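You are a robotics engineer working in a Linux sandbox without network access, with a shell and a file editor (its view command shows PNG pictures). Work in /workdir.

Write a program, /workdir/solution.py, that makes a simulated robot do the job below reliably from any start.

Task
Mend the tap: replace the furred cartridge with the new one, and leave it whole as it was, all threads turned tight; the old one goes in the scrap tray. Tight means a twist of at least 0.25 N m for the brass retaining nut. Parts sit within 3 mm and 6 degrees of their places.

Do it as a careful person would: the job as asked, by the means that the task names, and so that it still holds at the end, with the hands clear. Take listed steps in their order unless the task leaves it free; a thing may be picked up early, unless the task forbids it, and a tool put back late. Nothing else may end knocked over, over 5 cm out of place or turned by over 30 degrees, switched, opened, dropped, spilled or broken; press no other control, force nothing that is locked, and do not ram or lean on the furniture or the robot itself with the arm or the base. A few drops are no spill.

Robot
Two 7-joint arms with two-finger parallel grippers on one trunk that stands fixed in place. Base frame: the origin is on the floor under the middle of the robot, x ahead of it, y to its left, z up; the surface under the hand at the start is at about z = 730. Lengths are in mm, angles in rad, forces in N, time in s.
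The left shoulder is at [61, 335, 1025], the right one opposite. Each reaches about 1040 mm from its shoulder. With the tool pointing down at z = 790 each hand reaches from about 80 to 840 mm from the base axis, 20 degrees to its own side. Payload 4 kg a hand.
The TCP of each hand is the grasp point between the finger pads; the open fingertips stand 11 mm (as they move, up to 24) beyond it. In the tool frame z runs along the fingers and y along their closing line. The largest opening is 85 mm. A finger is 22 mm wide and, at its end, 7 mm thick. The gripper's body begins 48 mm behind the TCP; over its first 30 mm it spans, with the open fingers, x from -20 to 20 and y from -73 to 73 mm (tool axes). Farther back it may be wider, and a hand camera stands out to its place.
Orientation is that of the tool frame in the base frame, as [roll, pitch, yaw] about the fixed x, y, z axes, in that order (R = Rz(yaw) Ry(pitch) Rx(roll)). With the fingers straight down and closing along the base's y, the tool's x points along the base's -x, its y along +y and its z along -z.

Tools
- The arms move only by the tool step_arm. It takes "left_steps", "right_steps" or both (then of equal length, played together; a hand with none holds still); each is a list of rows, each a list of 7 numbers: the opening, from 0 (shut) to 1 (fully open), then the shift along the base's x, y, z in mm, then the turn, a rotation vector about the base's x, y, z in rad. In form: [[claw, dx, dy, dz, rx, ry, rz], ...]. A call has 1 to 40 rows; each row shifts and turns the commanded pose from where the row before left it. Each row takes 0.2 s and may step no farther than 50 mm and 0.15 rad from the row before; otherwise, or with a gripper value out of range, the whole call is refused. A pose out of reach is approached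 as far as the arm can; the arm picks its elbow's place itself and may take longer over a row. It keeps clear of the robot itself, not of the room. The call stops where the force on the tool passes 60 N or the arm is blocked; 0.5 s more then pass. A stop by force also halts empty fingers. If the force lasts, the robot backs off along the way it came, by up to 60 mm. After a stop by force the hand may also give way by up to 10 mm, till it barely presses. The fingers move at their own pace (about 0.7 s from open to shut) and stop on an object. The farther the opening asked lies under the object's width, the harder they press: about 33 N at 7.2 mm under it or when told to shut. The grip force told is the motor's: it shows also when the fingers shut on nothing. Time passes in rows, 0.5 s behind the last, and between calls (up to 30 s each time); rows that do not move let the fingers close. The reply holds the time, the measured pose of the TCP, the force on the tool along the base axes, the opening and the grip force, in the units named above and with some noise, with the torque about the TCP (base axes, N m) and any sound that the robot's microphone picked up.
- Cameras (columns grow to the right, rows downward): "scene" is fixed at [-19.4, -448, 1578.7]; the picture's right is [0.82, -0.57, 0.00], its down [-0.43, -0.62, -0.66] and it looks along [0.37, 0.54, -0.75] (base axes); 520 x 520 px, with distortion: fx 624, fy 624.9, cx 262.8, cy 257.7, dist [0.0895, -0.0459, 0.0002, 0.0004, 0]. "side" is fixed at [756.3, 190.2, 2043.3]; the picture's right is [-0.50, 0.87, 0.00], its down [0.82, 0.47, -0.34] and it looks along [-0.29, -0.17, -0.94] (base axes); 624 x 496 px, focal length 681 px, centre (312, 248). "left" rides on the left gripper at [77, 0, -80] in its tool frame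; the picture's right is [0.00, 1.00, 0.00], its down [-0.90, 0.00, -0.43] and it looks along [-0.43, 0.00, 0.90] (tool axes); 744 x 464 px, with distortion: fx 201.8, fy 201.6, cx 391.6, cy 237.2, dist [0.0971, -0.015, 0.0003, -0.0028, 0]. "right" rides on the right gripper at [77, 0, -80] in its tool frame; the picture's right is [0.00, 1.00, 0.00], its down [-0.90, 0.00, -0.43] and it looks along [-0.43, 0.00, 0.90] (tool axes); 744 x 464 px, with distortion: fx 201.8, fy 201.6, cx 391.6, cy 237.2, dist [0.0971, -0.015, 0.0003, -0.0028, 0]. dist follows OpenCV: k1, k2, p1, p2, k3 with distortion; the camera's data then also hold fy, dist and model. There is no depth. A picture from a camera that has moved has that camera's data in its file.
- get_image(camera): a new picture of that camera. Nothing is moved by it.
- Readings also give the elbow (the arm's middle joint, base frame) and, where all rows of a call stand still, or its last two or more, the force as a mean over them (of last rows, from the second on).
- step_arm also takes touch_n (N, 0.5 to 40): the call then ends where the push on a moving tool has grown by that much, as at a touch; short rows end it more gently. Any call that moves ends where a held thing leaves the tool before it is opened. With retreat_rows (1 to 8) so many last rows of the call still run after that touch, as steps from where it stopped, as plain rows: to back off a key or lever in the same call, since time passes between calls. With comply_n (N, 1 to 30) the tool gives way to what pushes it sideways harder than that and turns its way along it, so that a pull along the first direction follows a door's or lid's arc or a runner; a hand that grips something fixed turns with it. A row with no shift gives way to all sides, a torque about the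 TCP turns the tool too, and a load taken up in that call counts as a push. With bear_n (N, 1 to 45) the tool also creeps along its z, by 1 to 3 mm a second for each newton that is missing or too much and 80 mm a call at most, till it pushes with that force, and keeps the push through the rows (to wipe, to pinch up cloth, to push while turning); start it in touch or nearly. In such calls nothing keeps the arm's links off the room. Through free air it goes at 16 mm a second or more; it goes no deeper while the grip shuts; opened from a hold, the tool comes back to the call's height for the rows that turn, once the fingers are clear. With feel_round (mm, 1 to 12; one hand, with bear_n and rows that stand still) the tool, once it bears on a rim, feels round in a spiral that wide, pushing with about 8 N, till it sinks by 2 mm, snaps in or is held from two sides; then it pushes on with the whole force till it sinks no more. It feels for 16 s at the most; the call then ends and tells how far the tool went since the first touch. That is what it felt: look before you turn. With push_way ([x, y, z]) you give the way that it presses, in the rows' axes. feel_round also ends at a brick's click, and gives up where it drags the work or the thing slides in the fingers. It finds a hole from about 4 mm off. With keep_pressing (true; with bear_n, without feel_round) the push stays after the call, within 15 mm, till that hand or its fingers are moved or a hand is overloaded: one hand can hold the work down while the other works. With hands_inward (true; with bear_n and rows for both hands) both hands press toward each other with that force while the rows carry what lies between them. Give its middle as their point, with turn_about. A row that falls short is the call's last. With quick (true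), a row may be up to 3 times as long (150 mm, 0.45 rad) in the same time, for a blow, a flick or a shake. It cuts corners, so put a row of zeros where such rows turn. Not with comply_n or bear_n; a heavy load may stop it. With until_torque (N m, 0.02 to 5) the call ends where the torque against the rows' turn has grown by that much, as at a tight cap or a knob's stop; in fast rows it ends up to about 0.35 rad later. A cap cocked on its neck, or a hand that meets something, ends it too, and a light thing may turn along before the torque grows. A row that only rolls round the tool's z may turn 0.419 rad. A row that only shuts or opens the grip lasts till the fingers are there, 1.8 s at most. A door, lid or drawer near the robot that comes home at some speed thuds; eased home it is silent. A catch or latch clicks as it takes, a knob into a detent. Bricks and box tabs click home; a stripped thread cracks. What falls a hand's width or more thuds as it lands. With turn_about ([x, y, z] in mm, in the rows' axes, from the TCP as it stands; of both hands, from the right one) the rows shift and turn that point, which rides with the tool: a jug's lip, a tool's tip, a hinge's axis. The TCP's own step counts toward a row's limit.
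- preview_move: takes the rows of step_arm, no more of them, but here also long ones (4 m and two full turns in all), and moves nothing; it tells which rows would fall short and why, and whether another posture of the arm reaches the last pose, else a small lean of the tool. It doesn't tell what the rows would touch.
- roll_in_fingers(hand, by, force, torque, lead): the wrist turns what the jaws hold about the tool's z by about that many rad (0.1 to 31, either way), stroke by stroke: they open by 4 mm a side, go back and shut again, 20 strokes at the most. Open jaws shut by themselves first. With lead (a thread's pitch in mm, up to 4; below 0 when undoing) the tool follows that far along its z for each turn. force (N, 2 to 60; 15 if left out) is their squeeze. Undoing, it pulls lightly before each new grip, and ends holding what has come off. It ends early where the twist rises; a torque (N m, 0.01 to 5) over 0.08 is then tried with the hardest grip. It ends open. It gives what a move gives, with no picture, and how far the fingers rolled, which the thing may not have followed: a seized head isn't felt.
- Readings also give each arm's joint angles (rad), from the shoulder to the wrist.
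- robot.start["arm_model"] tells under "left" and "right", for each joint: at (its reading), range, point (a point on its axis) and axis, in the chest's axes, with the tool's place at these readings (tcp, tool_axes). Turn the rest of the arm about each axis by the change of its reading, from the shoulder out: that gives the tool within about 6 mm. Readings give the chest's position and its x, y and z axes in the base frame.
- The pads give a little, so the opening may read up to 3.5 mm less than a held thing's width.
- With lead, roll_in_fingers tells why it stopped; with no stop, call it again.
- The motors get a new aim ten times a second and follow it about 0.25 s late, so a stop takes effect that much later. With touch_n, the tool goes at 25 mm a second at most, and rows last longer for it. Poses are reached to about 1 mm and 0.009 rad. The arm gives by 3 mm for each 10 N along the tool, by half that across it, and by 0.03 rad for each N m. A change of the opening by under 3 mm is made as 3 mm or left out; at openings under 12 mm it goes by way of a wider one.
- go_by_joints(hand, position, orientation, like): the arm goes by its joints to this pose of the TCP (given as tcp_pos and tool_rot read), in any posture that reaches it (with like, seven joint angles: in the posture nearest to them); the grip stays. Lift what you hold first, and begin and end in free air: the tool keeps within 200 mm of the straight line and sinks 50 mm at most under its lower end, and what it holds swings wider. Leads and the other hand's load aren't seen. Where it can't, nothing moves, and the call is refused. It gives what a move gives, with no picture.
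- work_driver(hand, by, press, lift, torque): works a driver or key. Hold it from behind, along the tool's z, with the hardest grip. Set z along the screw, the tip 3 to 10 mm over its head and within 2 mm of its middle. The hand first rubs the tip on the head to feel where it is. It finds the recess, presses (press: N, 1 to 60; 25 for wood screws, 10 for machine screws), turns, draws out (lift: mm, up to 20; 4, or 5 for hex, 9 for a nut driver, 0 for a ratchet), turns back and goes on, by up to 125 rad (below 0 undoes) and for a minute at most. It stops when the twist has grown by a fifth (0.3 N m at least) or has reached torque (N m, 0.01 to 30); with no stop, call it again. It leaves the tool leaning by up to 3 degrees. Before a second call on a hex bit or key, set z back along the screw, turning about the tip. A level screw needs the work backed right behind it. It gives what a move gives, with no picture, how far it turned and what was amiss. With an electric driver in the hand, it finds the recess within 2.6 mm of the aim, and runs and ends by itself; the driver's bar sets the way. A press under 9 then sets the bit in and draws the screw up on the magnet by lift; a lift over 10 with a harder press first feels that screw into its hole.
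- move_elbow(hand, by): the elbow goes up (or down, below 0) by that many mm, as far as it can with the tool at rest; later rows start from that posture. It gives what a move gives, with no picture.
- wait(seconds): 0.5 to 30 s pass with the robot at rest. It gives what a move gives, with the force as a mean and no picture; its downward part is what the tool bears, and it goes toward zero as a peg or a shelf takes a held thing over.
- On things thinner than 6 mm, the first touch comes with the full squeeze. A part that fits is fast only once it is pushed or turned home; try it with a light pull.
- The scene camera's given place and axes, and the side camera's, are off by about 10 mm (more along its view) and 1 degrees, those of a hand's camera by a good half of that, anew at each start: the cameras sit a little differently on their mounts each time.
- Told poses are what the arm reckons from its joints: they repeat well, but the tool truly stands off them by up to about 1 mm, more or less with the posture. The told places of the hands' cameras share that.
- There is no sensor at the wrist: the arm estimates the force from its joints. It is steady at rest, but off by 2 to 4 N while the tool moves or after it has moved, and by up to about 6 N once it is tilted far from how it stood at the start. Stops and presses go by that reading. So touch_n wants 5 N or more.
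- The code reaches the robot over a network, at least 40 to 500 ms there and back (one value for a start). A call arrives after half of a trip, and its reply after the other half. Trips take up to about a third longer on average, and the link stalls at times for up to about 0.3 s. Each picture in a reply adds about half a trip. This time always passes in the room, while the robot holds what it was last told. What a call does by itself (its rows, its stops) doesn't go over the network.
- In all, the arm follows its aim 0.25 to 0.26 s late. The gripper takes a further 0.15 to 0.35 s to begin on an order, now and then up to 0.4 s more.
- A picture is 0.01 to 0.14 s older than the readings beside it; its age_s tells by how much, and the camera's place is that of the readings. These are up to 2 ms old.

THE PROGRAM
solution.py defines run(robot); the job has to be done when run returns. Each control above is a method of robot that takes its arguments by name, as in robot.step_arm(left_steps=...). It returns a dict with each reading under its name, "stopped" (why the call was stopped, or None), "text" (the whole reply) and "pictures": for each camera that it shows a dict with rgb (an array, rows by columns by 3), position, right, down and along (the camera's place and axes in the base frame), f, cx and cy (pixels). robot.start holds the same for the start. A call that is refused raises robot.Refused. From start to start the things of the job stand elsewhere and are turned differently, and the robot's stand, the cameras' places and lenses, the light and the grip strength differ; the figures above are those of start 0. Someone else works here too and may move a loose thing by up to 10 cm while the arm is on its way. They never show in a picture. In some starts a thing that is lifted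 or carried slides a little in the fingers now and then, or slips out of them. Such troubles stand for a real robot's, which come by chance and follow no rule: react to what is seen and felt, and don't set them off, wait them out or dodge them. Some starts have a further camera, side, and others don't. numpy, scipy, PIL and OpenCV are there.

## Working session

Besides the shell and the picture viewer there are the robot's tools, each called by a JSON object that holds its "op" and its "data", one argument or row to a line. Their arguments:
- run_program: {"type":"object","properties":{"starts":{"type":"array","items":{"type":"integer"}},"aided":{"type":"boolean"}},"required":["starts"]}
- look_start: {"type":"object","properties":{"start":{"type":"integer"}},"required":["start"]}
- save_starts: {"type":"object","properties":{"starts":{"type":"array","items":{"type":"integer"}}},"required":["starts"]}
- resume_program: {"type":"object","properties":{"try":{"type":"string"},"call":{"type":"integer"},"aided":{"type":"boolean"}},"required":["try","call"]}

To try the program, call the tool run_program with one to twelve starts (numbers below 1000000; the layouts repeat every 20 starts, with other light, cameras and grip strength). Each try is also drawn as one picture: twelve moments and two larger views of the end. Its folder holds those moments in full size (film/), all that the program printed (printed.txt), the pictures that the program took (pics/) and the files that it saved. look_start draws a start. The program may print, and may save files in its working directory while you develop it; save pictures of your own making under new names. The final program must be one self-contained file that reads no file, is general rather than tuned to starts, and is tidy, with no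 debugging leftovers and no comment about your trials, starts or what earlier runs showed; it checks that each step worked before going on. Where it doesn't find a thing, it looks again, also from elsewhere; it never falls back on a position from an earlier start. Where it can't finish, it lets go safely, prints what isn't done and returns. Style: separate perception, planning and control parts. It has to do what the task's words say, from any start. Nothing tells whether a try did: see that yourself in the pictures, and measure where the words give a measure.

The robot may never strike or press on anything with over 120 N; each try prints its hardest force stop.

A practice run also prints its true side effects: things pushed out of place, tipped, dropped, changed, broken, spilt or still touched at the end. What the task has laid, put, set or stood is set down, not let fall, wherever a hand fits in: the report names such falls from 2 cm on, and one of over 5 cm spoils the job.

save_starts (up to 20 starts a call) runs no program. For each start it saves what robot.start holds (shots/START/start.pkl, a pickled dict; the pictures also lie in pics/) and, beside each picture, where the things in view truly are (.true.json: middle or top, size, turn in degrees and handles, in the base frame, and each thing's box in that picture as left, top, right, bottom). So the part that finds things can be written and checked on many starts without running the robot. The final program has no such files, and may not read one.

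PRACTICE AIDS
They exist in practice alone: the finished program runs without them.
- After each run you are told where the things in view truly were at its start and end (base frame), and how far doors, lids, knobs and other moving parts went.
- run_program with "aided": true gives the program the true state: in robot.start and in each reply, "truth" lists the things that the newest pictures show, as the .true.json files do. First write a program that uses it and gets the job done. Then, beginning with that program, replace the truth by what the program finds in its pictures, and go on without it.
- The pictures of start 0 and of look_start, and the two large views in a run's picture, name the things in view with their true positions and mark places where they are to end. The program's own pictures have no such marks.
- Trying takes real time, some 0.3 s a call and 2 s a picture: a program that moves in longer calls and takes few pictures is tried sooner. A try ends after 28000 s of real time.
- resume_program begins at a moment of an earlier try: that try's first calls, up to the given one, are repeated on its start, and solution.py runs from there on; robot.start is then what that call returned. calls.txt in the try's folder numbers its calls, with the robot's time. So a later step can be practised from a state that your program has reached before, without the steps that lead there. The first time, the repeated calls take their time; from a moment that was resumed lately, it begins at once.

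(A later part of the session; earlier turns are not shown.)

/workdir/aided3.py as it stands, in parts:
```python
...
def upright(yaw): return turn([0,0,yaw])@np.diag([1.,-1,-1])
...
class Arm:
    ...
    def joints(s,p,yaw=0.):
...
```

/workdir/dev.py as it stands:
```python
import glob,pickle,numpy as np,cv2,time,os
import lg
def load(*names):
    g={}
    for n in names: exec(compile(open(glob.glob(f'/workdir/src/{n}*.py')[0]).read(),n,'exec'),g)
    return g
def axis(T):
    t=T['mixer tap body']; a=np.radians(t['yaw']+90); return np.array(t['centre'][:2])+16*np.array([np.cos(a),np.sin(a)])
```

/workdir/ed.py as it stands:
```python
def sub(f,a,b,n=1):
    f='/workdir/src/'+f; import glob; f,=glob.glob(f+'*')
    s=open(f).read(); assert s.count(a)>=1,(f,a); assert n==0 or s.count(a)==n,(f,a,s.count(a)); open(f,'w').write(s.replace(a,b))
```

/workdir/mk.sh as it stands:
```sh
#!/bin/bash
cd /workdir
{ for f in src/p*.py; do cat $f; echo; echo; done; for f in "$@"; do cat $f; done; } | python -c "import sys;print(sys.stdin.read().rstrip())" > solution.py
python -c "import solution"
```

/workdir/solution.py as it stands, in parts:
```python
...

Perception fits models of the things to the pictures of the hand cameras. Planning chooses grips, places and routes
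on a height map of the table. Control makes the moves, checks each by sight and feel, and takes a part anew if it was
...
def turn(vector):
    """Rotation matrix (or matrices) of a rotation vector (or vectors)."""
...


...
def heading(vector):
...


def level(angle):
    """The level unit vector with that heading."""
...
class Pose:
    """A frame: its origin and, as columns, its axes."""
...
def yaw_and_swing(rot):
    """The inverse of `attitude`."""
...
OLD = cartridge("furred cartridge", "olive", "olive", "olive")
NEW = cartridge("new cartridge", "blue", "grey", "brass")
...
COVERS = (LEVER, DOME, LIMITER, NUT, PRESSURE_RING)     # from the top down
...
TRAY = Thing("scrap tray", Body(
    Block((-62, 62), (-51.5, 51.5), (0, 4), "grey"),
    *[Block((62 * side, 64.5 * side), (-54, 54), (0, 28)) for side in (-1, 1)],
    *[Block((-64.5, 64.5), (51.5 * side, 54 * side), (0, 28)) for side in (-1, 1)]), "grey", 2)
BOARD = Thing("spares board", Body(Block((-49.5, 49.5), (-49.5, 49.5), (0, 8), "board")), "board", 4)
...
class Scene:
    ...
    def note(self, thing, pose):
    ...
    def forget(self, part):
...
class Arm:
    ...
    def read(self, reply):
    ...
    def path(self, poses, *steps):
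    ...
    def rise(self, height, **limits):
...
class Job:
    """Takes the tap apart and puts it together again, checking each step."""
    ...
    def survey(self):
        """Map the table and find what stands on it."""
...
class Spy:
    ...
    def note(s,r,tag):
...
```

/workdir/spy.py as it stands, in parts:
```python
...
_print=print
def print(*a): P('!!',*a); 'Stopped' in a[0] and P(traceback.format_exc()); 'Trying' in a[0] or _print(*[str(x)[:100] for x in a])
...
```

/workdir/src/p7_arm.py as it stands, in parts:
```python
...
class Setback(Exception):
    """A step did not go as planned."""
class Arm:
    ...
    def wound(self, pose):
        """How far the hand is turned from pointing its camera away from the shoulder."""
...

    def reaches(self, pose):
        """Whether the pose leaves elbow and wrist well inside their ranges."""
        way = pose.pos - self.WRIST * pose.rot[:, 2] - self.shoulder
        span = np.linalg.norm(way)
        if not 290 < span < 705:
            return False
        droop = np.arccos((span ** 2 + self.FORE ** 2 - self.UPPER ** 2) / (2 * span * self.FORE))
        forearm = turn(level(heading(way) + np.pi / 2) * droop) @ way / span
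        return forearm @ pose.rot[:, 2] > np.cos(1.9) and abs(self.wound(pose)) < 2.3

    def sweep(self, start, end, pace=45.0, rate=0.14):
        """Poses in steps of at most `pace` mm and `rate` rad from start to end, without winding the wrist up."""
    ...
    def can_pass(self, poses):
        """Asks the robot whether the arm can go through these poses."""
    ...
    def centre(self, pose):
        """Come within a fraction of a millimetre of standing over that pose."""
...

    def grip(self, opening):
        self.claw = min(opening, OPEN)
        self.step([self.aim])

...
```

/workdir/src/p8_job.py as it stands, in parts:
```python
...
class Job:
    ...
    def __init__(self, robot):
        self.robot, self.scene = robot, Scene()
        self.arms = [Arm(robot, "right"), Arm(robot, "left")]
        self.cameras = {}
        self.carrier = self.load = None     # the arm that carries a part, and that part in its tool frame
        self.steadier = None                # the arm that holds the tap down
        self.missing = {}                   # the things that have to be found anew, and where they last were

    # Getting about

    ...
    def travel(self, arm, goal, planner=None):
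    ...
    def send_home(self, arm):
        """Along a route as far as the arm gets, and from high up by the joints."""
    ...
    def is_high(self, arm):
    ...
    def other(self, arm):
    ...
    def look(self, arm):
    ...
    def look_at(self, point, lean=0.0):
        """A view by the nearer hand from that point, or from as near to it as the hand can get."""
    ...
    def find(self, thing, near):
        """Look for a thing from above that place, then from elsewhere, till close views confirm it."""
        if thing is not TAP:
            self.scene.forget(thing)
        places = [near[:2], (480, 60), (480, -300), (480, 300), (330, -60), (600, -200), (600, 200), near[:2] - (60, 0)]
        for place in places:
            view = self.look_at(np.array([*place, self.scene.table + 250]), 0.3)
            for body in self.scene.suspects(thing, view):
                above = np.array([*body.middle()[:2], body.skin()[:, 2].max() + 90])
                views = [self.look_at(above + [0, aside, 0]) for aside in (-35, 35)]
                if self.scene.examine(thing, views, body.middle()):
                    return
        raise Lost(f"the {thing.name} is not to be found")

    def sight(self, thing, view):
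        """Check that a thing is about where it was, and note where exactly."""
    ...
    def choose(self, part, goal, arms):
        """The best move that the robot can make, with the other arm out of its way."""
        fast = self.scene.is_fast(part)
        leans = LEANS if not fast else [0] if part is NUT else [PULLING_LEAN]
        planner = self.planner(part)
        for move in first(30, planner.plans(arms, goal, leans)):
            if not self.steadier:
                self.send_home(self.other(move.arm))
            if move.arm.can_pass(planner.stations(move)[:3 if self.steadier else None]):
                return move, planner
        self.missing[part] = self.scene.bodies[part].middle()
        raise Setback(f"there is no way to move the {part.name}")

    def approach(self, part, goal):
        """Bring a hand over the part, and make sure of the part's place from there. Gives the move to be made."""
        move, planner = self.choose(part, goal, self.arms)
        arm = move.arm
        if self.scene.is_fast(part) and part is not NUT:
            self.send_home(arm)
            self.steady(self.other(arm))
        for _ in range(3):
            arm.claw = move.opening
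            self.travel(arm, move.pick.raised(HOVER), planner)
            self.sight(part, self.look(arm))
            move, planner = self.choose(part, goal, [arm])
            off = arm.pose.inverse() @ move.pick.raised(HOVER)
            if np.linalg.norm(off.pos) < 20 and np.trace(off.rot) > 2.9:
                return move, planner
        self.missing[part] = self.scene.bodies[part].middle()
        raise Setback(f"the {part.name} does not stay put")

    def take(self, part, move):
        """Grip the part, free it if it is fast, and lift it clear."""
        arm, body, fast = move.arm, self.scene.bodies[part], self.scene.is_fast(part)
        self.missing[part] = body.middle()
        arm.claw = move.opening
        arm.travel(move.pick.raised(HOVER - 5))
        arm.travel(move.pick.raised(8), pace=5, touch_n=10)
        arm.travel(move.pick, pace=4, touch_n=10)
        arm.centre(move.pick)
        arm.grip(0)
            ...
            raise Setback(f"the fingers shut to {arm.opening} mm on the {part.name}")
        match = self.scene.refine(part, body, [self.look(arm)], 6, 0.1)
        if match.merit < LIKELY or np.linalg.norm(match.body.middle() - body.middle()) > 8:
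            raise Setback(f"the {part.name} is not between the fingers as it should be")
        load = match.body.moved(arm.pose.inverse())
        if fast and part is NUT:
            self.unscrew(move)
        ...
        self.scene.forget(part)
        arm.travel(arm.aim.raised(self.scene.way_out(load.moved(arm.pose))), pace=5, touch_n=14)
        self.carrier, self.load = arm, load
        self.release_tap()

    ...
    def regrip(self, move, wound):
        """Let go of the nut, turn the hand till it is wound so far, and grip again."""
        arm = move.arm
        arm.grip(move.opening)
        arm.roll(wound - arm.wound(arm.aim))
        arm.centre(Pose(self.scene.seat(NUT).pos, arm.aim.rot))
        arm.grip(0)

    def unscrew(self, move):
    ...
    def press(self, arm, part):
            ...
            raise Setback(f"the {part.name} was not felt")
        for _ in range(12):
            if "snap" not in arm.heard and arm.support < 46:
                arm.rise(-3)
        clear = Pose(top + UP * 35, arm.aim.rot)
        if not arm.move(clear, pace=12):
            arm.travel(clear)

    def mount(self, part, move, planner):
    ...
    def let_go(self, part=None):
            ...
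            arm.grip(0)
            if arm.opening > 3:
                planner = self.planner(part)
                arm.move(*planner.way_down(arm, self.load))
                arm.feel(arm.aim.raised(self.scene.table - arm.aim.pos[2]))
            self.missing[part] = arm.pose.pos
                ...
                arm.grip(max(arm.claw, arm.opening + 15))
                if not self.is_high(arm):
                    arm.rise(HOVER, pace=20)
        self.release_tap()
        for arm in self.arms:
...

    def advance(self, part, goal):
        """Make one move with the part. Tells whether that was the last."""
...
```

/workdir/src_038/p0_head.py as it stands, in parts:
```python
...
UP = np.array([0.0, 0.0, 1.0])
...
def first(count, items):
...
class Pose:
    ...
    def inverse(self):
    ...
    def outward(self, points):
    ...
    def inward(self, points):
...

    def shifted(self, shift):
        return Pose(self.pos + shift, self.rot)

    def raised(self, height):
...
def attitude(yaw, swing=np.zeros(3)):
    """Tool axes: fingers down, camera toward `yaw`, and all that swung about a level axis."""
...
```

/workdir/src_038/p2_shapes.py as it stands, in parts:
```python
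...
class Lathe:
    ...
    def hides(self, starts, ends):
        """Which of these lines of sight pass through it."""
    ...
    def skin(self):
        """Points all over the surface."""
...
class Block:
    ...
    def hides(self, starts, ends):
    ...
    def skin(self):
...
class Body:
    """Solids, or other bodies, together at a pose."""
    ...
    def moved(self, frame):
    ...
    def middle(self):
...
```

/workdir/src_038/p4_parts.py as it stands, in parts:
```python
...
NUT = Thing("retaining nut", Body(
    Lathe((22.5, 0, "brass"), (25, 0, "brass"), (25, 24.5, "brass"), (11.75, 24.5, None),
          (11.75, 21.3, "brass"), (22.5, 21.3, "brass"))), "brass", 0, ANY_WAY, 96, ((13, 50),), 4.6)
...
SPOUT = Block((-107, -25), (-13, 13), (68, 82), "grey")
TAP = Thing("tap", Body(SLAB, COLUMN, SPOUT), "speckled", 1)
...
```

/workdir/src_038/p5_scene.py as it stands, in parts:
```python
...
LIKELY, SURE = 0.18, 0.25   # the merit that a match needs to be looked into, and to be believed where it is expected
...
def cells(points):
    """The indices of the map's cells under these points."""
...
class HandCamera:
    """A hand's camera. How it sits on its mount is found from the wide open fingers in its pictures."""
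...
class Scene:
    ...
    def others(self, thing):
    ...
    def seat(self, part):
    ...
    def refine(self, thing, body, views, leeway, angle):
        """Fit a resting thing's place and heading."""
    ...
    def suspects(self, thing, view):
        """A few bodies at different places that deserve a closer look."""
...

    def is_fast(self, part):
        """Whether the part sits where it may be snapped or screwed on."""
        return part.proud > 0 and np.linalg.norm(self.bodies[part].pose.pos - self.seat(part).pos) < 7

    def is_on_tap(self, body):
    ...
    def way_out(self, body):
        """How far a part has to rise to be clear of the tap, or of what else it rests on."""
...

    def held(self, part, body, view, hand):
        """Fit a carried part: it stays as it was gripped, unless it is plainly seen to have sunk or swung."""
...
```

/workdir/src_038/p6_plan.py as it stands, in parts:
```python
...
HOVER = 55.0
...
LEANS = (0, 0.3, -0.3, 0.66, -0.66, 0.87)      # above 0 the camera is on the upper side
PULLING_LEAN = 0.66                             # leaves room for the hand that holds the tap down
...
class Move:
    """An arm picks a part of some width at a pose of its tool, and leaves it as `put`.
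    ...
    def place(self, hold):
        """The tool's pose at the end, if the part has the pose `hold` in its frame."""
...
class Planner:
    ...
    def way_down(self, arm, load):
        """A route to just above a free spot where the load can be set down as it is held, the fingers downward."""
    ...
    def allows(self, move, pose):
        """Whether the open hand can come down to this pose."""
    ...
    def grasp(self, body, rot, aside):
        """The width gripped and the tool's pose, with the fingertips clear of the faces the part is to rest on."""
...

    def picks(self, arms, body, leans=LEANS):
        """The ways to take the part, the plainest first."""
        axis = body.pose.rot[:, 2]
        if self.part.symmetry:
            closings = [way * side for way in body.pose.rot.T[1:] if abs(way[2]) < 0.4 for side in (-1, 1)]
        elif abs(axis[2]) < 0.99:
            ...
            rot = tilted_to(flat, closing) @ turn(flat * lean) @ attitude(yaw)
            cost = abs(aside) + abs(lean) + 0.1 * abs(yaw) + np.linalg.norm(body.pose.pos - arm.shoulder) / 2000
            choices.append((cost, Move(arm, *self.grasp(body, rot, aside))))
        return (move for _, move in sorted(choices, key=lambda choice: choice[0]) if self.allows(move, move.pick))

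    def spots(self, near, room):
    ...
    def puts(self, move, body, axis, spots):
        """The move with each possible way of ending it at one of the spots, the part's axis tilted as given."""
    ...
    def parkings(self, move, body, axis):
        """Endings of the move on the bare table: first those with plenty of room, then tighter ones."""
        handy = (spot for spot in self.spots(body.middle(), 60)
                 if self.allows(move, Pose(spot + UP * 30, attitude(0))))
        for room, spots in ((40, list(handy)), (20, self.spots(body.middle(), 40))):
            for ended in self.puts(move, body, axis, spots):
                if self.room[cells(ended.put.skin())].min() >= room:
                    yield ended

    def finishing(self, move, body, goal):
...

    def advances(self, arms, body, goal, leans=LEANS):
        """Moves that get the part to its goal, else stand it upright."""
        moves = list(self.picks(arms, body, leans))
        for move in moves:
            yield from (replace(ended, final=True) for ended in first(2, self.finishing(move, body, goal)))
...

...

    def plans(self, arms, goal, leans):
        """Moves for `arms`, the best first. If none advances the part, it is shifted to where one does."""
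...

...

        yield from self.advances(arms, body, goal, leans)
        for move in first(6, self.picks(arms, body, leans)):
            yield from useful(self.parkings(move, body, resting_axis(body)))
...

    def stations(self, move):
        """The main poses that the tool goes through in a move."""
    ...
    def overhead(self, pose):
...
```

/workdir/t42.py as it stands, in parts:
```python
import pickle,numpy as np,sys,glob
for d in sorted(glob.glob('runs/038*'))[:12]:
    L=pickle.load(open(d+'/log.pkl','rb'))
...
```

```bash
cd /workdir && python - <<'E'
import glob,re
for f in sorted(glob.glob('runs/0[34][08]_*/out.txt')):
    seq=[];cur=[]
    for l in open(f):
        m=re.match(r'\s+#\d+ t\d+ (\S+) .*Tz (\S+) op (\S+)',l)
        if not m: continue
        if 'tighten' in m[1]: cur.append((m[1].endswith('regrip'),float(m[2]),float(m[3])))
        elif cur: seq.append(cur);cur=[]
    for c in seq:
        g=[x for x in c if x[0]]; s=[x for x in c if not x[0]]
        print(f[5:17],'open',g[-2][1],'shut',g[-1][1],g[-1][2],[x[1] for x in s[:-1]][-5:],len(s)-1,'rel',s[-1][1])
E
```

```text
030_start122 open 0.2 shut 0.16 49.3 [0.19, 0.16, 0.12, 0.32, 0.32] 15 rel 0.3
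030_start122 open 0.17 shut 0.4 49.6 [0.9] 1 rel 0.2
038_start132 open 0.02 shut -0.15 49.6 [0.27] 1 rel 0.02
038_start132 open -0.06 shut 0.14 49.2 [0.26, 0.5, 0.56] 3 rel -0.03
038_start133 open 0.11 shut 0.15 49.5 [0.31, 0.3, 0.43, 0.88] 4 rel 0.08
038_start134 open -0.09 shut 0.02 49.2 [0.1, 0.45] 2 rel -0.1
038_start135 open -0.01 shut 0.29 50.0 [0.1, 0.1, 0.5, 0.57, 0.9] 13 rel -0.13
038_start136 open 0.25 shut 0.28 49.7 [0.64, 0.5, 0.82] 3 rel 0.22
038_start137 open -0.02 shut 0.33 50.2 [0.13, 0.08, 0.31, 0.71, 0.8] 9 rel -0.08
038_start138 open -0.02 shut -0.16 50.0 [0.56] 1 rel 0.04
038_start139 open 0.1 shut -0.32 49.9 [0.68] 1 rel 0.09
038_start140 open 0.04 shut 0.25 50.0 [0.42, 0.4, 0.3, 0.55, 0.67] 8 rel 0.0
038_start141 open -0.07 shut 0.02 49.6 [0.28, 0.29, -0.04, 0.5] 4 rel -0.17
038_start143 open -0.07 shut 0.0 50.0 [0.58] 1 rel -0.02
040_start142 open -0.01 shut 0.15 50.0 [0.65] 1 rel 0.13
040_start145 open -0.09 shut 0.04 50.0 [0.57] 1 rel 0.0
040_start146 open -0.02 shut 0.18 50.0 [0.8] 1 rel -0.05
040_start147 open 0.03 shut -0.49 49.6 [0.42] 1 rel 0.05
040_start148 open -0.07 shut -0.36 49.9 [0.58] 1 rel -0.01
040_start149 open 0.11 shut 0.04 49.8 [0.13, 0.06, 0.16, 0.02, 0.07] 15 rel 0.04
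040_start149 open 0.14 shut 0.89 49.0 [0.73, 0.79, 0.94, 0.95, 0.92] 15 rel 0.02
040_start150 open -0.07 shut -0.14 49.6 [0.47] 1 rel -0.03
040_start151 open -0.05 shut 0.16 49.5 [0.18, 0.25, 0.43, 0.71] 4 rel -0.13
040_start152 open -0.16 shut 0.16 50.0 [0.04, 0.06, 0.26, 0.5, 0.96] 8 rel 0.04
```

```bash
cd /workdir && cat > t43.py <<'E'
import pickle,numpy as np,sys,glob
from solution import *
def wrist(side,pose):
    sh=np.array([60,335*side,1025.])
    way=pose.pos-310*pose.rot[:,2]-sh; span=np.linalg.norm(way)
    droop=np.arccos(np.clip((span**2+314**2-421**2)/(2*span*314),-1,1))
    n=level(heading(way)+np.pi/2); e=turn(n*droop)@way/span; d=np.cross(n,e)
    z=pose.rot[:,2]; j6=np.arccos(e@z); j5=np.arctan2(z@n,z@d); b=np.cos(j5)*d+np.sin(j5)*n
    x0=np.sin(j6)*e-np.cos(j6)*b; j7=np.arctan2(np.cross(x0,pose.rot[:,0])@z,x0@pose.rot[:,0])
    return np.round([-j5,j6,-j7],2)
for d in sorted(glob.glob('runs/040*')):
    L=pickle.load(open(d+'/log.pkl','rb'))
    n=0
    for i,(tag,r) in enumerate(L[:85]):
        if tag.endswith('open_hand') and not L[i+1][0].endswith('open_hand'):
            for h,s in(('left',1),('right',-1)):
                p=Pose(r[h+'_tcp_pos'],Rotation.from_euler('xyz',r[h+'_tool_rot']).as_matrix())
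                if p.pos[2]<900: print(d[-3:],h[0],np.round(p.pos),'yaw %.2f'%yaw_and_swing(p.rot)[0],wrist(s,p),np.round(r[h+'_joint angles'],2))
    del L
E
python t43.py
cat > res2.py <<'E'

def _run(robot):
    job=Job(robot); arm=job.arms[0]
    _print(arm.joints)
    arm.read(robot.move_elbow(hand='right',by=150)); _print(arm.joints); arm.aim=arm.pose
    arm.rise(170); _print(arm.joints, arm.pose.pos, arm.stopped)
    arm.read(robot.move_elbow(hand='right',by=150)); _print(arm.joints); arm.aim=arm.pose
    arm.rise(100); _print(arm.joints, arm.pose.pos, arm.stopped)
E
./mk.sh spy.py res2.py
```

```text
142 r [ 533. -207.  812.] yaw -0.01 [ 2.56  0.49 -2.96] [ 1.13  0.89  1.05  2.34  0.8  -0.6  -1.4 ]
142 r [ 624. -276.  814.] yaw 0.01 [ 2.86  0.33 -2.99] [ 0.73  0.86  0.88  2.13  0.91 -0.57 -1.28]
144 r [ 632. -208.  811.] yaw 0.03 [ 2.53  0.28 -2.77] [ 0.68  0.77  0.57  2.04  0.64 -0.29 -1.03]
144 r [ 650. -312.  813.] yaw -0.01 [ 3.    0.26 -3.06] [ 0.39  0.75  0.5   2.04  0.77 -0.37 -0.96]
145 r [533.  69. 812.] yaw 0.01 [ 1.25  0.56 -2.03] [ 1.18  0.84  0.37  1.72  0.88  0.34 -1.78]
145 r [365.  68. 814.] yaw 0.00 [ 1.24  0.67 -2.38] [ 1.56  0.74  0.4   1.98  0.98  0.44 -2.17]
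146 r [432. 117. 811.] yaw -0.03 [ 1.09  0.71 -2.11] [ 1.13  0.83 -0.09  1.7   1.17  0.76 -2.16]
147 l [514. 220. 809.] yaw -0.03 [-2.7   0.56  3.05] [-0.03  0.72 -0.55  2.38  2.36  0.76 -2.58]
147 l [504. -84. 813.] yaw -0.00 [-1.24  0.59  2.09] [ 1.31  0.84  0.45  1.74  0.77  0.33 -1.75]
148 l [566. -56. 811.] yaw -0.04 [-1.28  0.51  1.97] [ 1.14  0.86  0.42  1.7   0.8   0.27 -1.63]
148 l [371. -77. 813.] yaw -0.00 [-1.22  0.68  2.34] [ 1.57  0.76  0.42  1.94  0.91  0.44 -2.11]
149 r [ 533. -257.  811.] yaw -0.01 [ 2.76  0.51 -3.04] [ 0.93  0.83  0.97  2.39  0.72 -0.64 -1.16]
149 r [574.  44. 814.] yaw 0.00 [ 1.24  0.51 -1.94] [ 1.15  0.86  0.48  1.69  0.62  0.26 -1.48]
150 r [ 581. -159.  812.] yaw 0.03 [ 2.33  0.37 -2.73] [ 1.06  0.85  0.88  2.14  0.85 -0.39 -1.46]
150 r [413. 102. 814.] yaw -0.00 [ 1.17  0.67 -2.21] [ 1.48  0.8   0.42  1.82  0.81  0.44 -1.94]
151 r [ 494. -156.  812.] yaw 0.06 [ 2.47  0.53 -2.99] [ 0.21  0.7  -0.51  2.35  2.22  0.76 -2.62]
151 r [ 533. -249.  813.] yaw 0.00 [ 2.79  0.52 -3.06] [-0.12  0.7  -0.53  2.35  2.41  0.7  -2.56]
152 l [659. 164. 811.] yaw 0.03 [-1.95  0.29  2.32] [ 0.76  0.82  0.55  1.89  0.68 -0.12 -1.23]
152 l [ 515. -129.  813.] yaw 0.01 [-1.05  0.66  1.89] [ 1.28  0.91  0.41  1.55  0.59  0.47 -1.58]
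153 r [482.  18. 811.] yaw 0.01 [ 1.46  0.54 -2.3 ] [ 1.66  1.03  1.1   1.98  1.85 -0.32 -2.97]
154 r [ 547. -258.  811.] yaw 0.05 [ 2.92  0.48 -3.08] [-0.18  0.71 -0.53  2.32  2.48  0.63 -2.51]
154 r [497.  45. 814.] yaw -0.00 [ 1.34  0.55 -2.18] [ 1.28  0.79  0.45  1.86  0.94  0.28 -1.9 ]
```

{"op": "resume_program", "data": {
  "try": "040_start153",
  "call": 47
}}

```text
start 153: the program ran to its end; ended at 114 s after 4 calls; force stops 0; side effects: none; picture: runs/041_start153/film.png
truly, at the start (base frame, mm): new cartridge middle [534.0, 270.0, 769.0], turned 174.0 degrees; chrome dome cover middle [481.0, -120.0, 845.0], turned -90.0 degrees; chrome tap lever middle [450.0, -120.0, 881.0], turned -90.0 degrees; scrap tray top [439.0, -395.0, 734.0], turned -100.0 degrees; spares board middle [410.0, 215.0, 734.0], turned -57.0 degrees; scrap tray middle [439.0, -395.0, 744.0], turned -100.0 degrees; mixer tap body middle [465.0, -120.0, 783.0], turned -90.0 degrees; mixer tap leaflet middle [775.0, -188.0, 863.0], turned -99.0 degrees
truly, at the end (base frame, mm): new cartridge middle [534.0, 270.0, 769.0], turned 174.0 degrees; chrome dome cover middle [481.0, -120.0, 845.0], turned -90.0 degrees; chrome tap lever middle [460.0, 18.0, 743.0], turned -90.0 degrees; furred cartridge middle [481.0, -120.0, 841.0], turned -90.0 degrees; scrap tray top [439.0, -395.0, 734.0], turned -100.0 degrees; mixer tap body middle [465.0, -120.0, 783.0], turned -90.0 degrees; spares board middle [410.0, 215.0, 734.0], turned -57.0 degrees; mixer tap leaflet middle [775.0, -188.0, 863.0], turned -99.0 degrees; scrap tray middle [439.0, -395.0, 744.0], turned -100.0 degrees
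[1.693, 1.016, 1.173, 1.976, 1.916, -0.379, -3.018]
[1.681, 0.998, 1.143, 1.974, 1.955, -0.351, -3.047]
[1.688, 0.997, 1.157, 1.972, 1.967, -0.363, -3.054] [482.   17.6 834.6] None
[1.688, 0.997, 1.157, 1.972, 1.967, -0.363, -3.054]
[1.688, 0.997, 1.157, 1.972, 1.967, -0.363, -3.054] [482.   17.6 834.6] None
```

```bash
cd /workdir && ./mk.sh && sed -i '/^for d in sorted/,$d' t43.py && cat >> t43.py <<'E'
if __name__=='__main__':
  for x in(431,481,531,631):
    for y in(-120,-20,30,80):
        print(x,y,*[wrist(s,Pose([x-8,y,z],attitude(0,[0,-.66,0]))) for s in(-1,1) for z in(850,950)])
  for pos in((480,18),(530,-210),(400,-250),(620,-280),(400,100)):
    print(pos,*[wrist(-1,Pose([*pos,760],turn(UP*yaw)@attitude(0,[0,-.66,0]))) for yaw in(0,-.52,-1.05,-1.57)])
E
python t43.py
```

```text
431 -120 [ 1.91  0.53 -2.73] [ 1.18  0.54 -1.89] [-1.03  0.73  2.02] [-0.84  0.88  1.74]
431 -20 [ 1.45  0.57 -2.39] [ 1.01  0.69 -1.86] [-1.31  0.61  2.27] [-0.96  0.74  1.83]
431 30 [ 1.27  0.62 -2.24] [ 0.94  0.75 -1.82] [-1.49  0.56  2.42] [-1.03  0.67  1.86]
431 80 [ 1.13  0.68 -2.11] [ 0.88  0.82 -1.78] [-1.71  0.54  2.59] [-1.11  0.6   1.89]
481 -120 [ 1.93  0.47 -2.62] [ 1.17  0.48 -1.77] [-1.02  0.7   1.91] [-0.82  0.85  1.63]
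481 -20 [ 1.45  0.53 -2.28] [ 1.    0.64 -1.74] [-1.31  0.57  2.16] [-0.95  0.69  1.72]
481 30 [ 1.27  0.58 -2.13] [ 0.93  0.71 -1.71] [-1.49  0.52  2.31] [-1.02  0.62  1.75]
481 80 [ 1.12  0.64 -2.  ] [ 0.87  0.79 -1.67] [-1.72  0.49  2.48] [-1.1   0.54  1.77]
531 -120 [ 1.89  0.41 -2.47] [ 1.11  0.44 -1.63] [-0.99  0.68  1.79] [-0.79  0.83  1.52]
531 -20 [ 1.42  0.49 -2.13] [ 0.96  0.6  -1.61] [-1.27  0.53  2.02] [-0.91  0.66  1.59]
531 30 [ 1.23  0.55 -2.  ] [ 0.9   0.68 -1.59] [-1.46  0.48  2.16] [-0.98  0.58  1.62]
531 80 [ 1.09  0.62 -1.88] [ 0.84  0.76 -1.55] [-1.68  0.43  2.33] [-1.05  0.5   1.63]
631 -120 [ 1.61  0.31 -2.04] [ 0.88  0.41 -1.27] [-0.86  0.68  1.5 ] [-0.69  0.83  1.28]
631 -20 [ 1.2   0.44 -1.76] [ 0.81  0.58 -1.31] [-1.08  0.5   1.67] [-0.78  0.65  1.31]
631 30 [ 1.06  0.51 -1.65] [ 0.77  0.66 -1.31] [-1.23  0.42  1.78] [-0.82  0.56  1.31]
631 80 [ 0.94  0.6  -1.57] [ 0.73  0.75 -1.3 ] [-1.42  0.36  1.91] [-0.86  0.47  1.3 ]
(480, 18) [ 1.68  0.54 -2.58] [ 0.96  0.85 -2.33] [ 0.61  1.26 -2.37] [ 0.39  1.66 -2.56]
(530, -210) [ 2.71  0.65 -3.13] [ 1.71  0.6  -2.79] [ 0.95  0.84 -2.49] [ 0.58  1.19 -2.52]
(400, -250) [2.81 1.19 2.85] [2.03 0.72 2.88] [ 1.13  0.71 -2.93] [ 0.63  0.94 -2.78]
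(620, -280) [ 2.93  0.45 -3.07] [ 1.79  0.51 -2.58] [ 1.    0.81 -2.29] [ 0.64  1.22 -2.33]
(400, 100) [ 1.31  0.64 -2.41] [ 0.79  1.01 -2.31] [ 0.51  1.43 -2.43] [ 0.31  1.84 -2.65]
```

```bash
cd /workdir && python - <<'E'
from ed import sub
# ---- arm
sub('p7','''    def reaches(self, pose):
        """Whether the pose leaves elbow and wrist well inside their ranges."""
        way = pose.pos - self.WRIST * pose.rot[:, 2] - self.shoulder
        span = np.linalg.norm(way)
        if not 290 < span < 705:
            return False
        droop = np.arccos((span ** 2 + self.FORE ** 2 - self.UPPER ** 2) / (2 * span * self.FORE))
        forearm = turn(level(heading(way) + np.pi / 2) * droop) @ way / span
        return forearm @ pose.rot[:, 2] > np.cos(1.9) and abs(self.wound(pose)) < 2.3
''','''    def posture(self, pose):
        """At that pose with the elbow up: the span from shoulder to wrist, the forearm's roll, the wrist's bend."""
        way = pose.pos - self.WRIST * pose.rot[:, 2] - self.shoulder
        span = np.linalg.norm(way)
        droop = np.arccos(np.clip((span ** 2 + self.FORE ** 2 - self.UPPER ** 2) / (2 * span * self.FORE), -1, 1))
        sideways = level(heading(way) + np.pi / 2)
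        forearm = turn(sideways * droop) @ way / span
        along, across = forearm @ pose.rot[:, 2], sideways @ pose.rot[:, 2]
        under = np.linalg.det([sideways, forearm, pose.rot[:, 2]])
        return span, np.arctan2(abs(across), under), np.arccos(along)

    def reaches(self, pose):
        """Whether the pose leaves elbow and wrist well inside their ranges."""
        span, _, bend = self.posture(pose)
        return 290 < span < 705 and bend < 1.9 and abs(self.wound(pose)) < 2.3

    def strain(self, pose):
        """How far the wrist is out of the range in which it can't flip over."""
        roll = self.posture(pose)[1]
        return max(0, roll - 1.35, roll + abs(self.wound(pose)) - 2.35)
''')
sub('p7','''    def grip(self, opening):''','''    def unwind(self, height):
        """Rise, and meanwhile roll the wrist back if it is near the end of its range."""
        excess = self.joints[6] - np.clip(self.joints[6], -2.4, 2.4)
        self.move(Pose(self.aim.pos + UP * height, self.aim.rot @ turn(UP * excess)), pace=20)

    def grip(self, opening):''')
# ---- pose
sub('p0','''    def shifted(self, shift):''','''    def is_near(self, other, distance):
        return np.linalg.norm(self.pos - other.pos) < distance and np.trace(self.rot.T @ other.rot) > 2.9

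    def shifted(self, shift):''')
# ---- scene
sub('p5','''    def is_fast(self, part):
        """Whether the part sits where it may be snapped or screwed on."""
        return part.proud > 0 and np.linalg.norm(self.bodies[part].pose.pos - self.seat(part).pos) < 7
''','''    def is_fast(self, part, body):
        """Whether the part, as that body, sits where it may be snapped or screwed on."""
        return part.proud > 0 and np.linalg.norm(body.pose.pos - self.seat(part).pos) < 7

    def is_hidden(self, part, body, tool):
        """Whether other things hide much of a loose part from the camera of a hand at that pose."""
        points = body.skin()[::5]
        eyes = np.broadcast_to(tool.outward(HandCamera.NOMINAL.pos), points.shape)
        return not self.is_on_tap(body) and Body(*self.others(part)).hides(points, eyes).mean() > 0.4
''')
sub('p5','''    def held(self, part, body, view, hand):''','''    def way_aside(self, points):
        """The shift that gets these points out from under the spout."""
        tap = self.bodies[TAP].pose
        x, y, z = tap.inward(points).T
        under = (x < 0) & (np.abs(y) < SPOUT.high[1] + 6) & (z < SPOUT.high[2])
        return tap.rot[:, 0] * np.min(SPOUT.low[0] - 8 - x[under], initial=0)

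    def held(self, part, body, view, hand):''')
# ---- planner
sub('p6','''    def picks(self, arms, body, leans=LEANS):
        """The ways to take the part, the plainest first."""
        axis = body.pose.rot[:, 2]
        if self.part.symmetry:
''','''    def picks(self, arms, body):
        """The ways to take the part: first those that leave it in sight, and of these the plainest."""
        axis, leans = body.pose.rot[:, 2], LEANS
        if self.scene.is_fast(self.part, body):
            closings, leans = [-self.scene.bodies[TAP].pose.rot[:, 1]], [0 if self.part is NUT else PULLING_LEAN]
        elif self.part.symmetry:
''')
sub('p6','''            cost = abs(aside) + abs(lean) + 0.1 * abs(yaw) + np.linalg.norm(body.pose.pos - arm.shoulder) / 2000
            choices.append((cost, Move(arm, *self.grasp(body, rot, aside))))
        return (move for _, move in sorted(choices, key=lambda choice: choice[0]) if self.allows(move, move.pick))
''','''            move = Move(arm, *self.grasp(body, rot, aside))
            if self.allows(move, move.pick):
                effort = arm.strain(move.pick) + np.linalg.norm(body.pose.pos - arm.shoulder) / 2000
                blind = self.scene.is_hidden(self.part, body, move.pick)
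                choices.append((abs(aside) + abs(lean) + 0.1 * abs(yaw) + effort + blind, move))
        return [move for _, move in sorted(choices, key=lambda choice: choice[0])]
''')
sub('p6','''        """Endings of the move on the bare table: first those with plenty of room, then tighter ones."""
        handy = (spot for spot in self.spots(body.middle(), 60)
                 if self.allows(move, Pose(spot + UP * 30, attitude(0))))
        for room, spots in ((40, list(handy)), (20, self.spots(body.middle(), 40))):
            for ended in self.puts(move, body, axis, spots):
                if self.room[cells(ended.put.skin())].min() >= room:
                    yield ended
''','''        """Endings of the move on the bare table: first those with plenty of room and little strain, then others."""
        over_tap = self.overhead(Pose(self.scene.bodies[TAP].pose.pos, attitude(0)))
        fitters = [replace(move, arm=arm) for arm in self.arms if arm.reaches(over_tap)]
        handy = [spot for spot in self.spots(body.middle(), 60)
                 if any(self.allows(fitter, Pose(spot + UP * 30, attitude(0))) for fitter in fitters)]
        for room, spots, strain in ((40, handy, 0), (40, handy, np.inf), (20, self.spots(body.middle(), 40), np.inf)):
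            for ended in self.puts(move, body, axis, spots):
                way = move.arm.sweep(move.pick, ended.place(move.pick.inverse() @ body.pose), 150, 0.4)
                if self.room[cells(ended.put.skin())].min() >= room and max(map(move.arm.strain, way)) <= strain:
                    yield ended
''')
sub('p6','''    def advances(self, arms, body, goal, leans=LEANS):
        """Moves that get the part to its goal, else stand it upright."""
        moves = list(self.picks(arms, body, leans))
''','''    def advances(self, arms, body, goal):
        """Moves that get the part to its goal, else stand it upright."""
        moves = self.picks(arms, body)
''')
sub('p6','def plans(self, arms, goal, leans):','def plans(self, arms, goal):')
sub('p6','''        yield from self.advances(arms, body, goal, leans)
        for move in first(6, self.picks(arms, body, leans)):''','''        yield from self.advances(arms, body, goal)
        for move in self.picks(arms, body)[:6]:''')
# ---- job
sub('p8','''        self.missing = {}                   # the things that have to be found anew, and where they last were
''','''        self.missing = {}                   # the things that have to be found anew, and where they last were
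        self.pick, self.failures = Pose(), []   # the grip last chosen, and those that came to nothing
''')
sub('p8','''            for body in self.scene.suspects(thing, view):
                above = np.array([*body.middle()[:2], body.skin()[:, 2].max() + 90])
                views = [self.look_at(above + [0, aside, 0]) for aside in (-35, 35)]
''','''            for aside, body in itertools.product((35, 90), self.scene.suspects(thing, view)):
                above = np.array([*body.middle()[:2], body.skin()[:, 2].max() + 90])
                views = [self.look_at(above + [0, aside * side, 0]) for side in (-1, 1)]
''')
sub('p8','''        """The best move that the robot can make, with the other arm out of its way."""
        fast = self.scene.is_fast(part)
        leans = LEANS if not fast else [0] if part is NUT else [PULLING_LEAN]
        planner = self.planner(part)
        for move in first(30, planner.plans(arms, goal, leans)):
            if not self.steadier:
                self.send_home(self.other(move.arm))
            if move.arm.can_pass(planner.stations(move)[:3 if self.steadier else None]):
                return move, planner
        self.missing[part] = self.scene.bodies[part].middle()
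''','''        """The best move that the robot can make with the other arm out of its way, but none that has failed twice."""
        planner = self.planner(part)
        for move in first(30, planner.plans(arms, goal)):
            if sum(move.pick.is_near(failure, 5) for failure in self.failures) >= 2:
                continue
            if not self.steadier:
                self.send_home(self.other(move.arm))
            if move.arm.can_pass(planner.stations(move)[:3 if self.steadier else None]):
                self.pick = move.pick
                return move, planner
        self.missing[part], self.failures = self.scene.bodies[part].middle(), []
''')
sub('p8','''        if self.scene.is_fast(part) and part is not NUT:
''','''        if self.scene.is_fast(part, self.scene.bodies[part]) and part is not NUT:
''')
sub('p8','''            self.sight(part, self.look(arm))
            move, planner = self.choose(part, goal, [arm])
            off = arm.pose.inverse() @ move.pick.raised(HOVER)
            if np.linalg.norm(off.pos) < 20 and np.trace(off.rot) > 2.9:
''','''            if not self.scene.is_hidden(part, self.scene.bodies[part], arm.pose):
                self.sight(part, self.look(arm))
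            move, planner = self.choose(part, goal, [arm])
            if arm.pose.is_near(move.pick.raised(HOVER), 20):
''')
sub('p8','''        arm, body, fast = move.arm, self.scene.bodies[part], self.scene.is_fast(part)
        self.missing[part] = body.middle()
''','''        arm, body = move.arm, self.scene.bodies[part]
        self.missing[part], fast = body.middle(), self.scene.is_fast(part, body)
''')
sub('p8','''        match = self.scene.refine(part, body, [self.look(arm)], 6, 0.1)
        if match.merit < LIKELY or np.linalg.norm(match.body.middle() - body.middle()) > 8:
            raise Setback(f"the {part.name} is not between the fingers as it should be")
        load = match.body.moved(arm.pose.inverse())
''','''        if not self.scene.is_hidden(part, body, arm.pose):
            match = self.scene.refine(part, body, [self.look(arm)], 6, 0.1)
            if match.merit < LIKELY or np.linalg.norm(match.body.middle() - body.middle()) > 8:
                raise Setback(f"the {part.name} is not between the fingers as it should be")
            body = match.body
        load = body.moved(arm.pose.inverse())
''')
sub('p8','''        arm.travel(arm.aim.raised(self.scene.way_out(load.moved(arm.pose))), pace=5, touch_n=14)
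''','''        lifted = arm.aim.raised(self.scene.way_out(load.moved(arm.pose)))
        arm.travel(lifted, lifted.shifted(self.scene.way_aside(load.moved(lifted).skin())), pace=5, touch_n=14)
''')
sub('p8','''        """Let go of the nut, turn the hand till it is wound so far, and grip again."""
        arm = move.arm
        arm.grip(move.opening)
        arm.roll(wound - arm.wound(arm.aim))
        arm.centre(Pose(self.scene.seat(NUT).pos, arm.aim.rot))
        arm.grip(0)
''','''        """Let go of the nut, turn the hand till it is wound so far, and grip again. Gives the twist read when open."""
        arm = move.arm
        arm.grip(move.opening)
        arm.roll(wound - arm.wound(arm.aim))
        arm.centre(Pose(self.scene.seat(NUT).pos, arm.aim.rot))
        slack = arm.twist
        arm.grip(0)
        return slack
''')
sub('p8','''        arm = move.arm
        self.regrip(move, 0)
        slack = arm.twist
        for _ in range(15):
            if arm.twist - slack < self.TIGHT + 0.07:
                arm.roll(-0.025)
''','''        arm, slack = move.arm, self.regrip(move, 0)
        for _ in range(15):
            arm.roll(-0.025)
            if arm.twist - slack > self.TIGHT + 0.1:
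                break
''')
sub('p8','''            if arm.opening > 3:
                planner = self.planner(part)
                arm.move(*planner.way_down(arm, self.load))
''','''            if arm.opening > 3:
                arm.unwind(0)
                arm.move(*self.planner(part).way_down(arm, self.load))
''')
sub('p8','''                if not self.is_high(arm):
                    arm.rise(HOVER, pace=20)
''','''                arm.unwind(0 if self.is_high(arm) else HOVER)
''')
sub('p8','''        for _ in range(12):
            try:
                if self.advance(part, goal):
                    return
            except (Setback, self.robot.Refused) as setback:
                print(f"Trying again: {setback}")
''','''        self.failures = []
        for _ in range(12):
            try:
                if self.advance(part, goal):
                    return
            except (Setback, self.robot.Refused) as setback:
                print(f"Trying again: {setback}")
                self.failures.append(self.pick)
''')
E
./mk.sh spy.py; awk 'length>120' src/*.py; sed -n 1,60p src/p2*; cat fx.py | head -50
```

```text
# ======================================================================================================================
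# Perception: solids and bodies
# ======================================================================================================================

class Lathe:
    """A solid of revolution about z. Each corner (r, z, colour) gives the colour of the face after it."""

    FINE, MARGIN = 4, 40

    def __init__(self, *corners):
        self.corners = corners
        outline = np.array([corner[:2] for corner in corners], float) + [0, self.MARGIN]
        columns, rows = ((outline.max(0) + self.MARGIN) * self.FINE).astype(int)
        inside = cv2.fillPoly(np.zeros((rows, columns), np.uint8), [np.round(outline * self.FINE).astype(np.int32)], 1)
        self.depths = (cv2.distanceTransform(1 - inside, cv2.DIST_L2, 5)
                       - cv2.distanceTransform(inside, cv2.DIST_L2, 5)) / self.FINE
        radii, heights = np.array([corner[:2] for corner in corners]).T
        self.box = Block(*[(-radii.max(), radii.max())] * 2, (heights.min(), heights.max()))

    def distance(self, points):
        """From the surface, below 0 inside; no more than about MARGIN is told."""
        rows = np.clip((points[..., 2] + self.MARGIN) * self.FINE + 0.5, 0, self.depths.shape[0] - 1)
        columns = np.minimum(np.hypot(points[..., 0], points[..., 1]) * self.FINE + 0.5, self.depths.shape[1] - 1)
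        return self.depths[rows.astype(int), columns.astype(int)]

    def hides(self, starts, ends):
        """Which of these lines of sight pass through it."""
        enter, leave = self.box.crossing(starts, ends)
        hidden = enter < leave
        shares = np.linspace(enter[hidden], leave[hidden], 40)[..., None]
        hidden[hidden] = self.distance(starts[hidden] + shares * (ends - starts)[hidden]).min(0) < -0.3
        return hidden

    def skin(self):
        """Points all over the surface."""
        rings = []
        for (r, z, _), (r2, z2, _) in zip(self.corners, self.corners[1:] + self.corners[:1]):
            for share in np.arange(0, 1, 12 / np.hypot(r2 - r, z2 - z)):
                rings.append(circle(r + share * (r2 - r), z + share * (z2 - z), 8))
        return np.concatenate(rings)

    def marks(self, eye):
        edges, ways, dots, colours = [], [], [NO_POINTS], []
        bearing, away = heading(eye), np.hypot(eye[0], eye[1])
        for (r, z, colour), (r2, z2, _) in zip(self.corners, self.corners[1:] + self.corners[:1]):
            if r > 0:
                edges += [circle(r, z, 2.5)]
                ways += [np.cross(UP, edges[-1]) / r]
            if r == r2 and z2 > z and away > r:
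                heights = np.arange(z + 1.5, z2 - 1, 2.5)[:, None]
                for angle in bearing + np.arccos(r / away) * np.array([-1, 1]):
                    edges += [r * level(angle) + heights * UP]
                    ways += [np.tile(UP, (len(heights), 1))]
            if colour:
                count = int((r + r2) * np.hypot(r2 - r, z2 - z) / 8) + 1
                angles, share = np.arange(count) * 2.4, np.linspace(0.25, 0.75, count)
                radii = r + share * (r2 - r)
                dots += [np.c_[radii * np.cos(angles), radii * np.sin(angles), z + share * (z2 - z)]]
                colours += [colour] * count
        return np.concatenate(edges), np.concatenate(ways), np.concatenate(dots), colours
from dev import *
globals().update(load('p0','p1','p2','p3','p4','p5','p6','p7','p8')); exec(open('/workdir/shapes0.py').read())
NOM=Pose([76.6,0,-79.8],np.array([[0,1,0],[-0.9025,0,-0.4307],[-0.4307,0,0.9025]]).T)
def calib(pics):
    V=[View(p,NOM) for p in pics]; A=NOM.rot.T
    m=fit(finger_edges(),V,[],shifts(18,A),.5); m=fit(m.body,V,[],shifts(1.2,A)+turns(.03,A),.04)
    return m.body.pose.inverse()@NOM,m.edges
try: M=pickle.load(open('/workdir/mounts2.pkl','rb'))
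except Exception: M={}
def views(run):
    P=[p for p in lg.pics(run) if p['cam'] in('left','right')]; W={}; T={}
    for p in P:
        if (run,p['cam']) not in M:
            C=[q for q in P if q['tag'] in('cal','ready') and q['cam']==p['cam']]
            m,e=calib([C[i]['pic'] for i in (0,5)]); print(run,p['cam'],e); M[run,p['cam']]=(m.pos,m.rot); pickle.dump(M,open('/workdir/mounts2.pkl','wb'))
        H=hand_of(p); v=View(p['pic'],H.pose@Pose(*M[run,p['cam']]),None,[H])
        if p['cam'] not in W:
            g=level_grid(np.arange(330,600,8.),np.arange(-450,450,8.),730)
            W[p['cam']]=np.median(v.sample(v.rgb,g)[v.shows(g,[])],0)
        v.wood=W[p['cam']]; p['view']=v; T.update(p['truth']); p['T']=dict(T)
    return P
def overlay(v,body,cover=[],half=48,sc=4,txt='',dots=True):
    e=body.marks(v.eye)[0]; px=v.project(e[v.shows(e,cover+[body])])
    c=np.round(v.project(body.middle()[None])[0]).astype(int).clip(-50,700)
    big=cv2.copyMakeBorder(v.rgb.astype(np.uint8),400,400,400,400,0)
    im=cv2.resize(big[c[1]-half+400:c[1]+half+400,c[0]-half+400:c[0]+half+400],None,fx=sc,fy=sc,interpolation=cv2.INTER_CUBIC)
    if dots:
        for q in (px-c+half+.5)*sc: 
            q=np.round(q-.5).astype(int)
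            if 0<=q.min() and q.max()<len(im)-1: im[q[1]:q[1]+1+(sc>2),q[0]:q[0]+1+(sc>2)]=(0,255,0)
    cv2.putText(im,txt,(3,13),0,0.45,(255,255,0),1); return im

TN={LEVER:'chrome tap lever',DOME:'chrome dome cover',LIMITER:'red limiter ring',NUT:'brass retaining nut',PRESSURE_RING:'black pressure ring',OLD:'furred cartridge',NEW:'new cartridge',TAP:'mixer tap body',TRAY:'scrap tray',BOARD:'spares board'}
def boxc(thing,body):
    p=thing.shape.points; return body.pose.outward((p.min(0)+p.max(0))/2)
def err(thing,m,T):
    t=T.get(TN[thing]); 
    return '%s e%.2f c%.2f d%s tilt %.0f/%s'%(thing.name[:7],m.edges,m.colours,np.round(boxc(thing,m.body)-t['centre']).astype(int) if t else '?',np.degrees(m.body.tilt()),t and t['tilt'])
def views2(run):
    P=lg.pics(run); C={}; T={}
    for p in P:
        if p['cam'] not in C:
            q=[x for x in P if x['cam']==p['cam']][:2]; C[p['cam']]=HandCamera([x['pic'] for x in q],hand_of(q[0]).pose,730)
        p['view']=C[p["cam"]].view(p["pic"],[hand_of(p)]); T.update(p['truth']); p['T']=dict(T)
    return P
def agreement(body,view,cover,ch,blur):
    s=Sighting(body,view,cover).agreement(body,ch,1e-3); return s[0,0],s[0,1],s[2,0],s[2,1]
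ms=lambda m:'m%.2f(e%.2f w%.2f c%.2f s%.2f)'%(m.merit,m.edges,m.worst,m.colours,m.share)
def scene2(P):
    S=Scene(); V=[p['view'] for p in P[:4]]; S.map_table(V); T=P[3]['T']
```

```bash
cd /workdir && python - <<'E'
from ed import sub
sub('p6','''        """The ways to take the part: first those that leave it in sight, and of these the plainest."""
''','''        """The ways to take the part, the plainest first."""
''')
sub('p6','''                blind = self.scene.is_hidden(self.part, body, move.pick)
                choices.append((abs(aside) + abs(lean) + 0.1 * abs(yaw) + effort + blind, move))
''','''                choices.append((abs(aside) + abs(lean) + 0.1 * abs(yaw) + effort, move))
''')
sub('p6','''    def advances(self, arms, body, goal):
        """Moves that get the part to its goal, else stand it upright."""
        moves = self.picks(arms, body)
''','''    def advances(self, moves, body, goal):
        """Endings of these moves that get the part to its goal, else stand it upright."""
''')
sub('p6','''        body = self.scene.bodies[self.part]

        def useful(moves):
            return first(2, (move for move in moves if any(self.advances(self.arms, move.put, goal))))

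        yield from self.advances(arms, body, goal)
        for move in self.picks(arms, body)[:6]:''','''        body = self.scene.bodies[self.part]
        picks = sorted(self.picks(arms, body), key=lambda move: self.scene.is_hidden(self.part, body, move.pick))

        def useful(moves):
            return first(2, (move for move in moves
                             if any(self.advances(self.picks(self.arms, move.put), move.put, goal))))

        yield from self.advances(picks, body, goal)
        for move in picks[:6]:''')
E
./mk.sh
cat > t44.py <<'E'
import pickle,sys,glob,time,os
from solution import *
import solution
class Replay:
    class Refused(Exception): pass
    def __init__(s,L): s.L=L; s.start=L[0][1]; s.i=0
    def __getattr__(s,n):
        def f(**k): s.i+=1; return s.L[s.i][1]
        return f
def surveyed(d):
    f='/workdir/view/scene_'+d.split('/')[-1]+'.pkl'
    if os.path.exists(f): st,bare,top,tall,poses=pickle.load(open(f,'rb'))
    else:
        L=pickle.load(open(d+'/log.pkl','rb')); job=Job(Replay(L)); job.survey(); S=job.scene
        st={k:v for k,v in L[0][1].items() if k!='pictures'}
        st,bare,top,tall,poses=x=st,S.bare,S.top,S.tall,{t.name:(b.pose.pos,b.pose.rot) for t,b in S.bodies.items()}
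        pickle.dump(x,open(f,'wb'))
    job=Job(Replay([(0,st)])); S=job.scene; S.bare,S.top,S.tall=bare,top,tall
    for t in(TAP,TRAY,BOARD,NEW):
        if t.name in poses: S.note(t,Pose(*poses[t.name]))
    return job
def dry(job,part,goal):
    S=job.scene; out=[]
    for _ in range(4):
        t=time.process_time(); m=next(job.planner(part).plans(job.arms,goal),None); t=time.process_time()-t
        if not m: return out+['NONE']
        pl=m.place(m.pick.inverse()@S.bodies[part].pose)
        out.append('%s%s y%.1f>%d,%d y%.1f%s%s'%(part.name[:3],m.arm.hand[0].upper(),yaw_and_swing(m.pick.rot)[0],*m.put.pose.pos[:2],yaw_and_swing(pl.rot)[0],' S%.1f/%.1f'%(m.arm.strain(m.pick),m.arm.strain(pl)) if m.arm.strain(m.pick)+m.arm.strain(pl)>0 else '',' %.0fs'%t if t>2 else '')) 
        S.forget(part); S.note(part,(m.sequel or m).put.pose)
        if m.final:
            if goal is TAP: S.mounted.append(part); out[-1]=out[-1].split('>')[0]
            return out
if __name__=='__main__':
  for d in sorted(glob.glob('runs/038*'))[3:12]+sorted(glob.glob('runs/040*'))[1:]:
    job=surveyed(d); out=[]
    for p,g in [*[(p,None) for p in COVERS],(OLD,TRAY),*[(p,TAP) for p in(NEW,*COVERS[::-1])]]: out+=dry(job,p,g)
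    print(d[-3:],np.round(job.scene.bodies[TAP].pose.pos[:2]),' | '.join(out).replace(' y0.0','').replace(' y-0.0',''),flush=True)
E
OMP_NUM_THREADS=1 timeout 560 python t44.py
```

```text
135 [530. -70.] levR>599,87 y-0.5 S0.0/0.0 | domL>546,-234 | limR>495,66 | retR>669,-198 | preR>453,-207 | furR>392,-338 | newL y-1.9>375,-198 | newR | preR | retR | limL | domR | levL y-0.5
136 [432. -71.] levR>575,72 y-0.5 S0.0/0.0 | domL>291,-195 | limR>459,-210 | retR>306,51 | preR>267,-102 | furR>393,-321 | newR y-0.4>261,126 S0.0/0.0 | newL | preR | retL | limR | domL | levR y2.6>335,78 y2.6 | levL y-0.5
137 [580.  80.] levL>652,-66 | domR>594,246 | limL>507,-57 | retL>471,240 | preL>441,144 | furR>484,-226 | newL | preL | retL | limR | domL | levR>586,-57 | levR
138 [581. -20.] levR>592,117 | domR>684,174 | limR>582,-159 | retR>690,-168 | preR>504,-156 | furR>491,-339 | newL | preR | retR | limR | domL | levL
139 [481. -19.] levR>490,120 | domL>495,-183 | limR>408,-156 | retR>321,78 | preR>342,-84 | furR>465,-334 | newL | preR | retL | limR | domR | levL
140 [431. -21.] levR>316,105 | domL>546,-189 | limR>339,-153 | retR>261,-81 | preR>276,33 | furR>408,-274 | newR y2.6>354,297 | newL | preL | retR | limR | domR | levL
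141 [581. -71.] levR>625,66 | domL>453,-210 | limR>582,-210 | retR>693,-207 | preR>483,78 | furR>532,-333 | newL | preL | retR | limR | domR | levL
142 [531. -71.] levR>605,-275 y-1.0 S0.0/0.0 | domL>471,-243 | limR>558,66 | retR>378,-165 | preR>417,66 | furR>506,-381 | newL | preL | retR | limL | domR | levR y-1.0
143 [580. -21.] levR>589,117 | domR>645,201 | limR>579,-159 | retR>444,-129 | preR>636,-213 | furR>483,-320 | newL y0.9>666,318 y-1.0 | newL | preR | retR | limR | domL | levL
144 [632. -69.] levR>632,-275 y-1.0 | domR>477,21 y-0.5 S0.0/0.0 | limR>675,-207 | retR>498,-180 | preR>465,-87 | furR>514,-372 | newL>597,48 | newR | preR | retR | limR | domR | levR y-1.0
```

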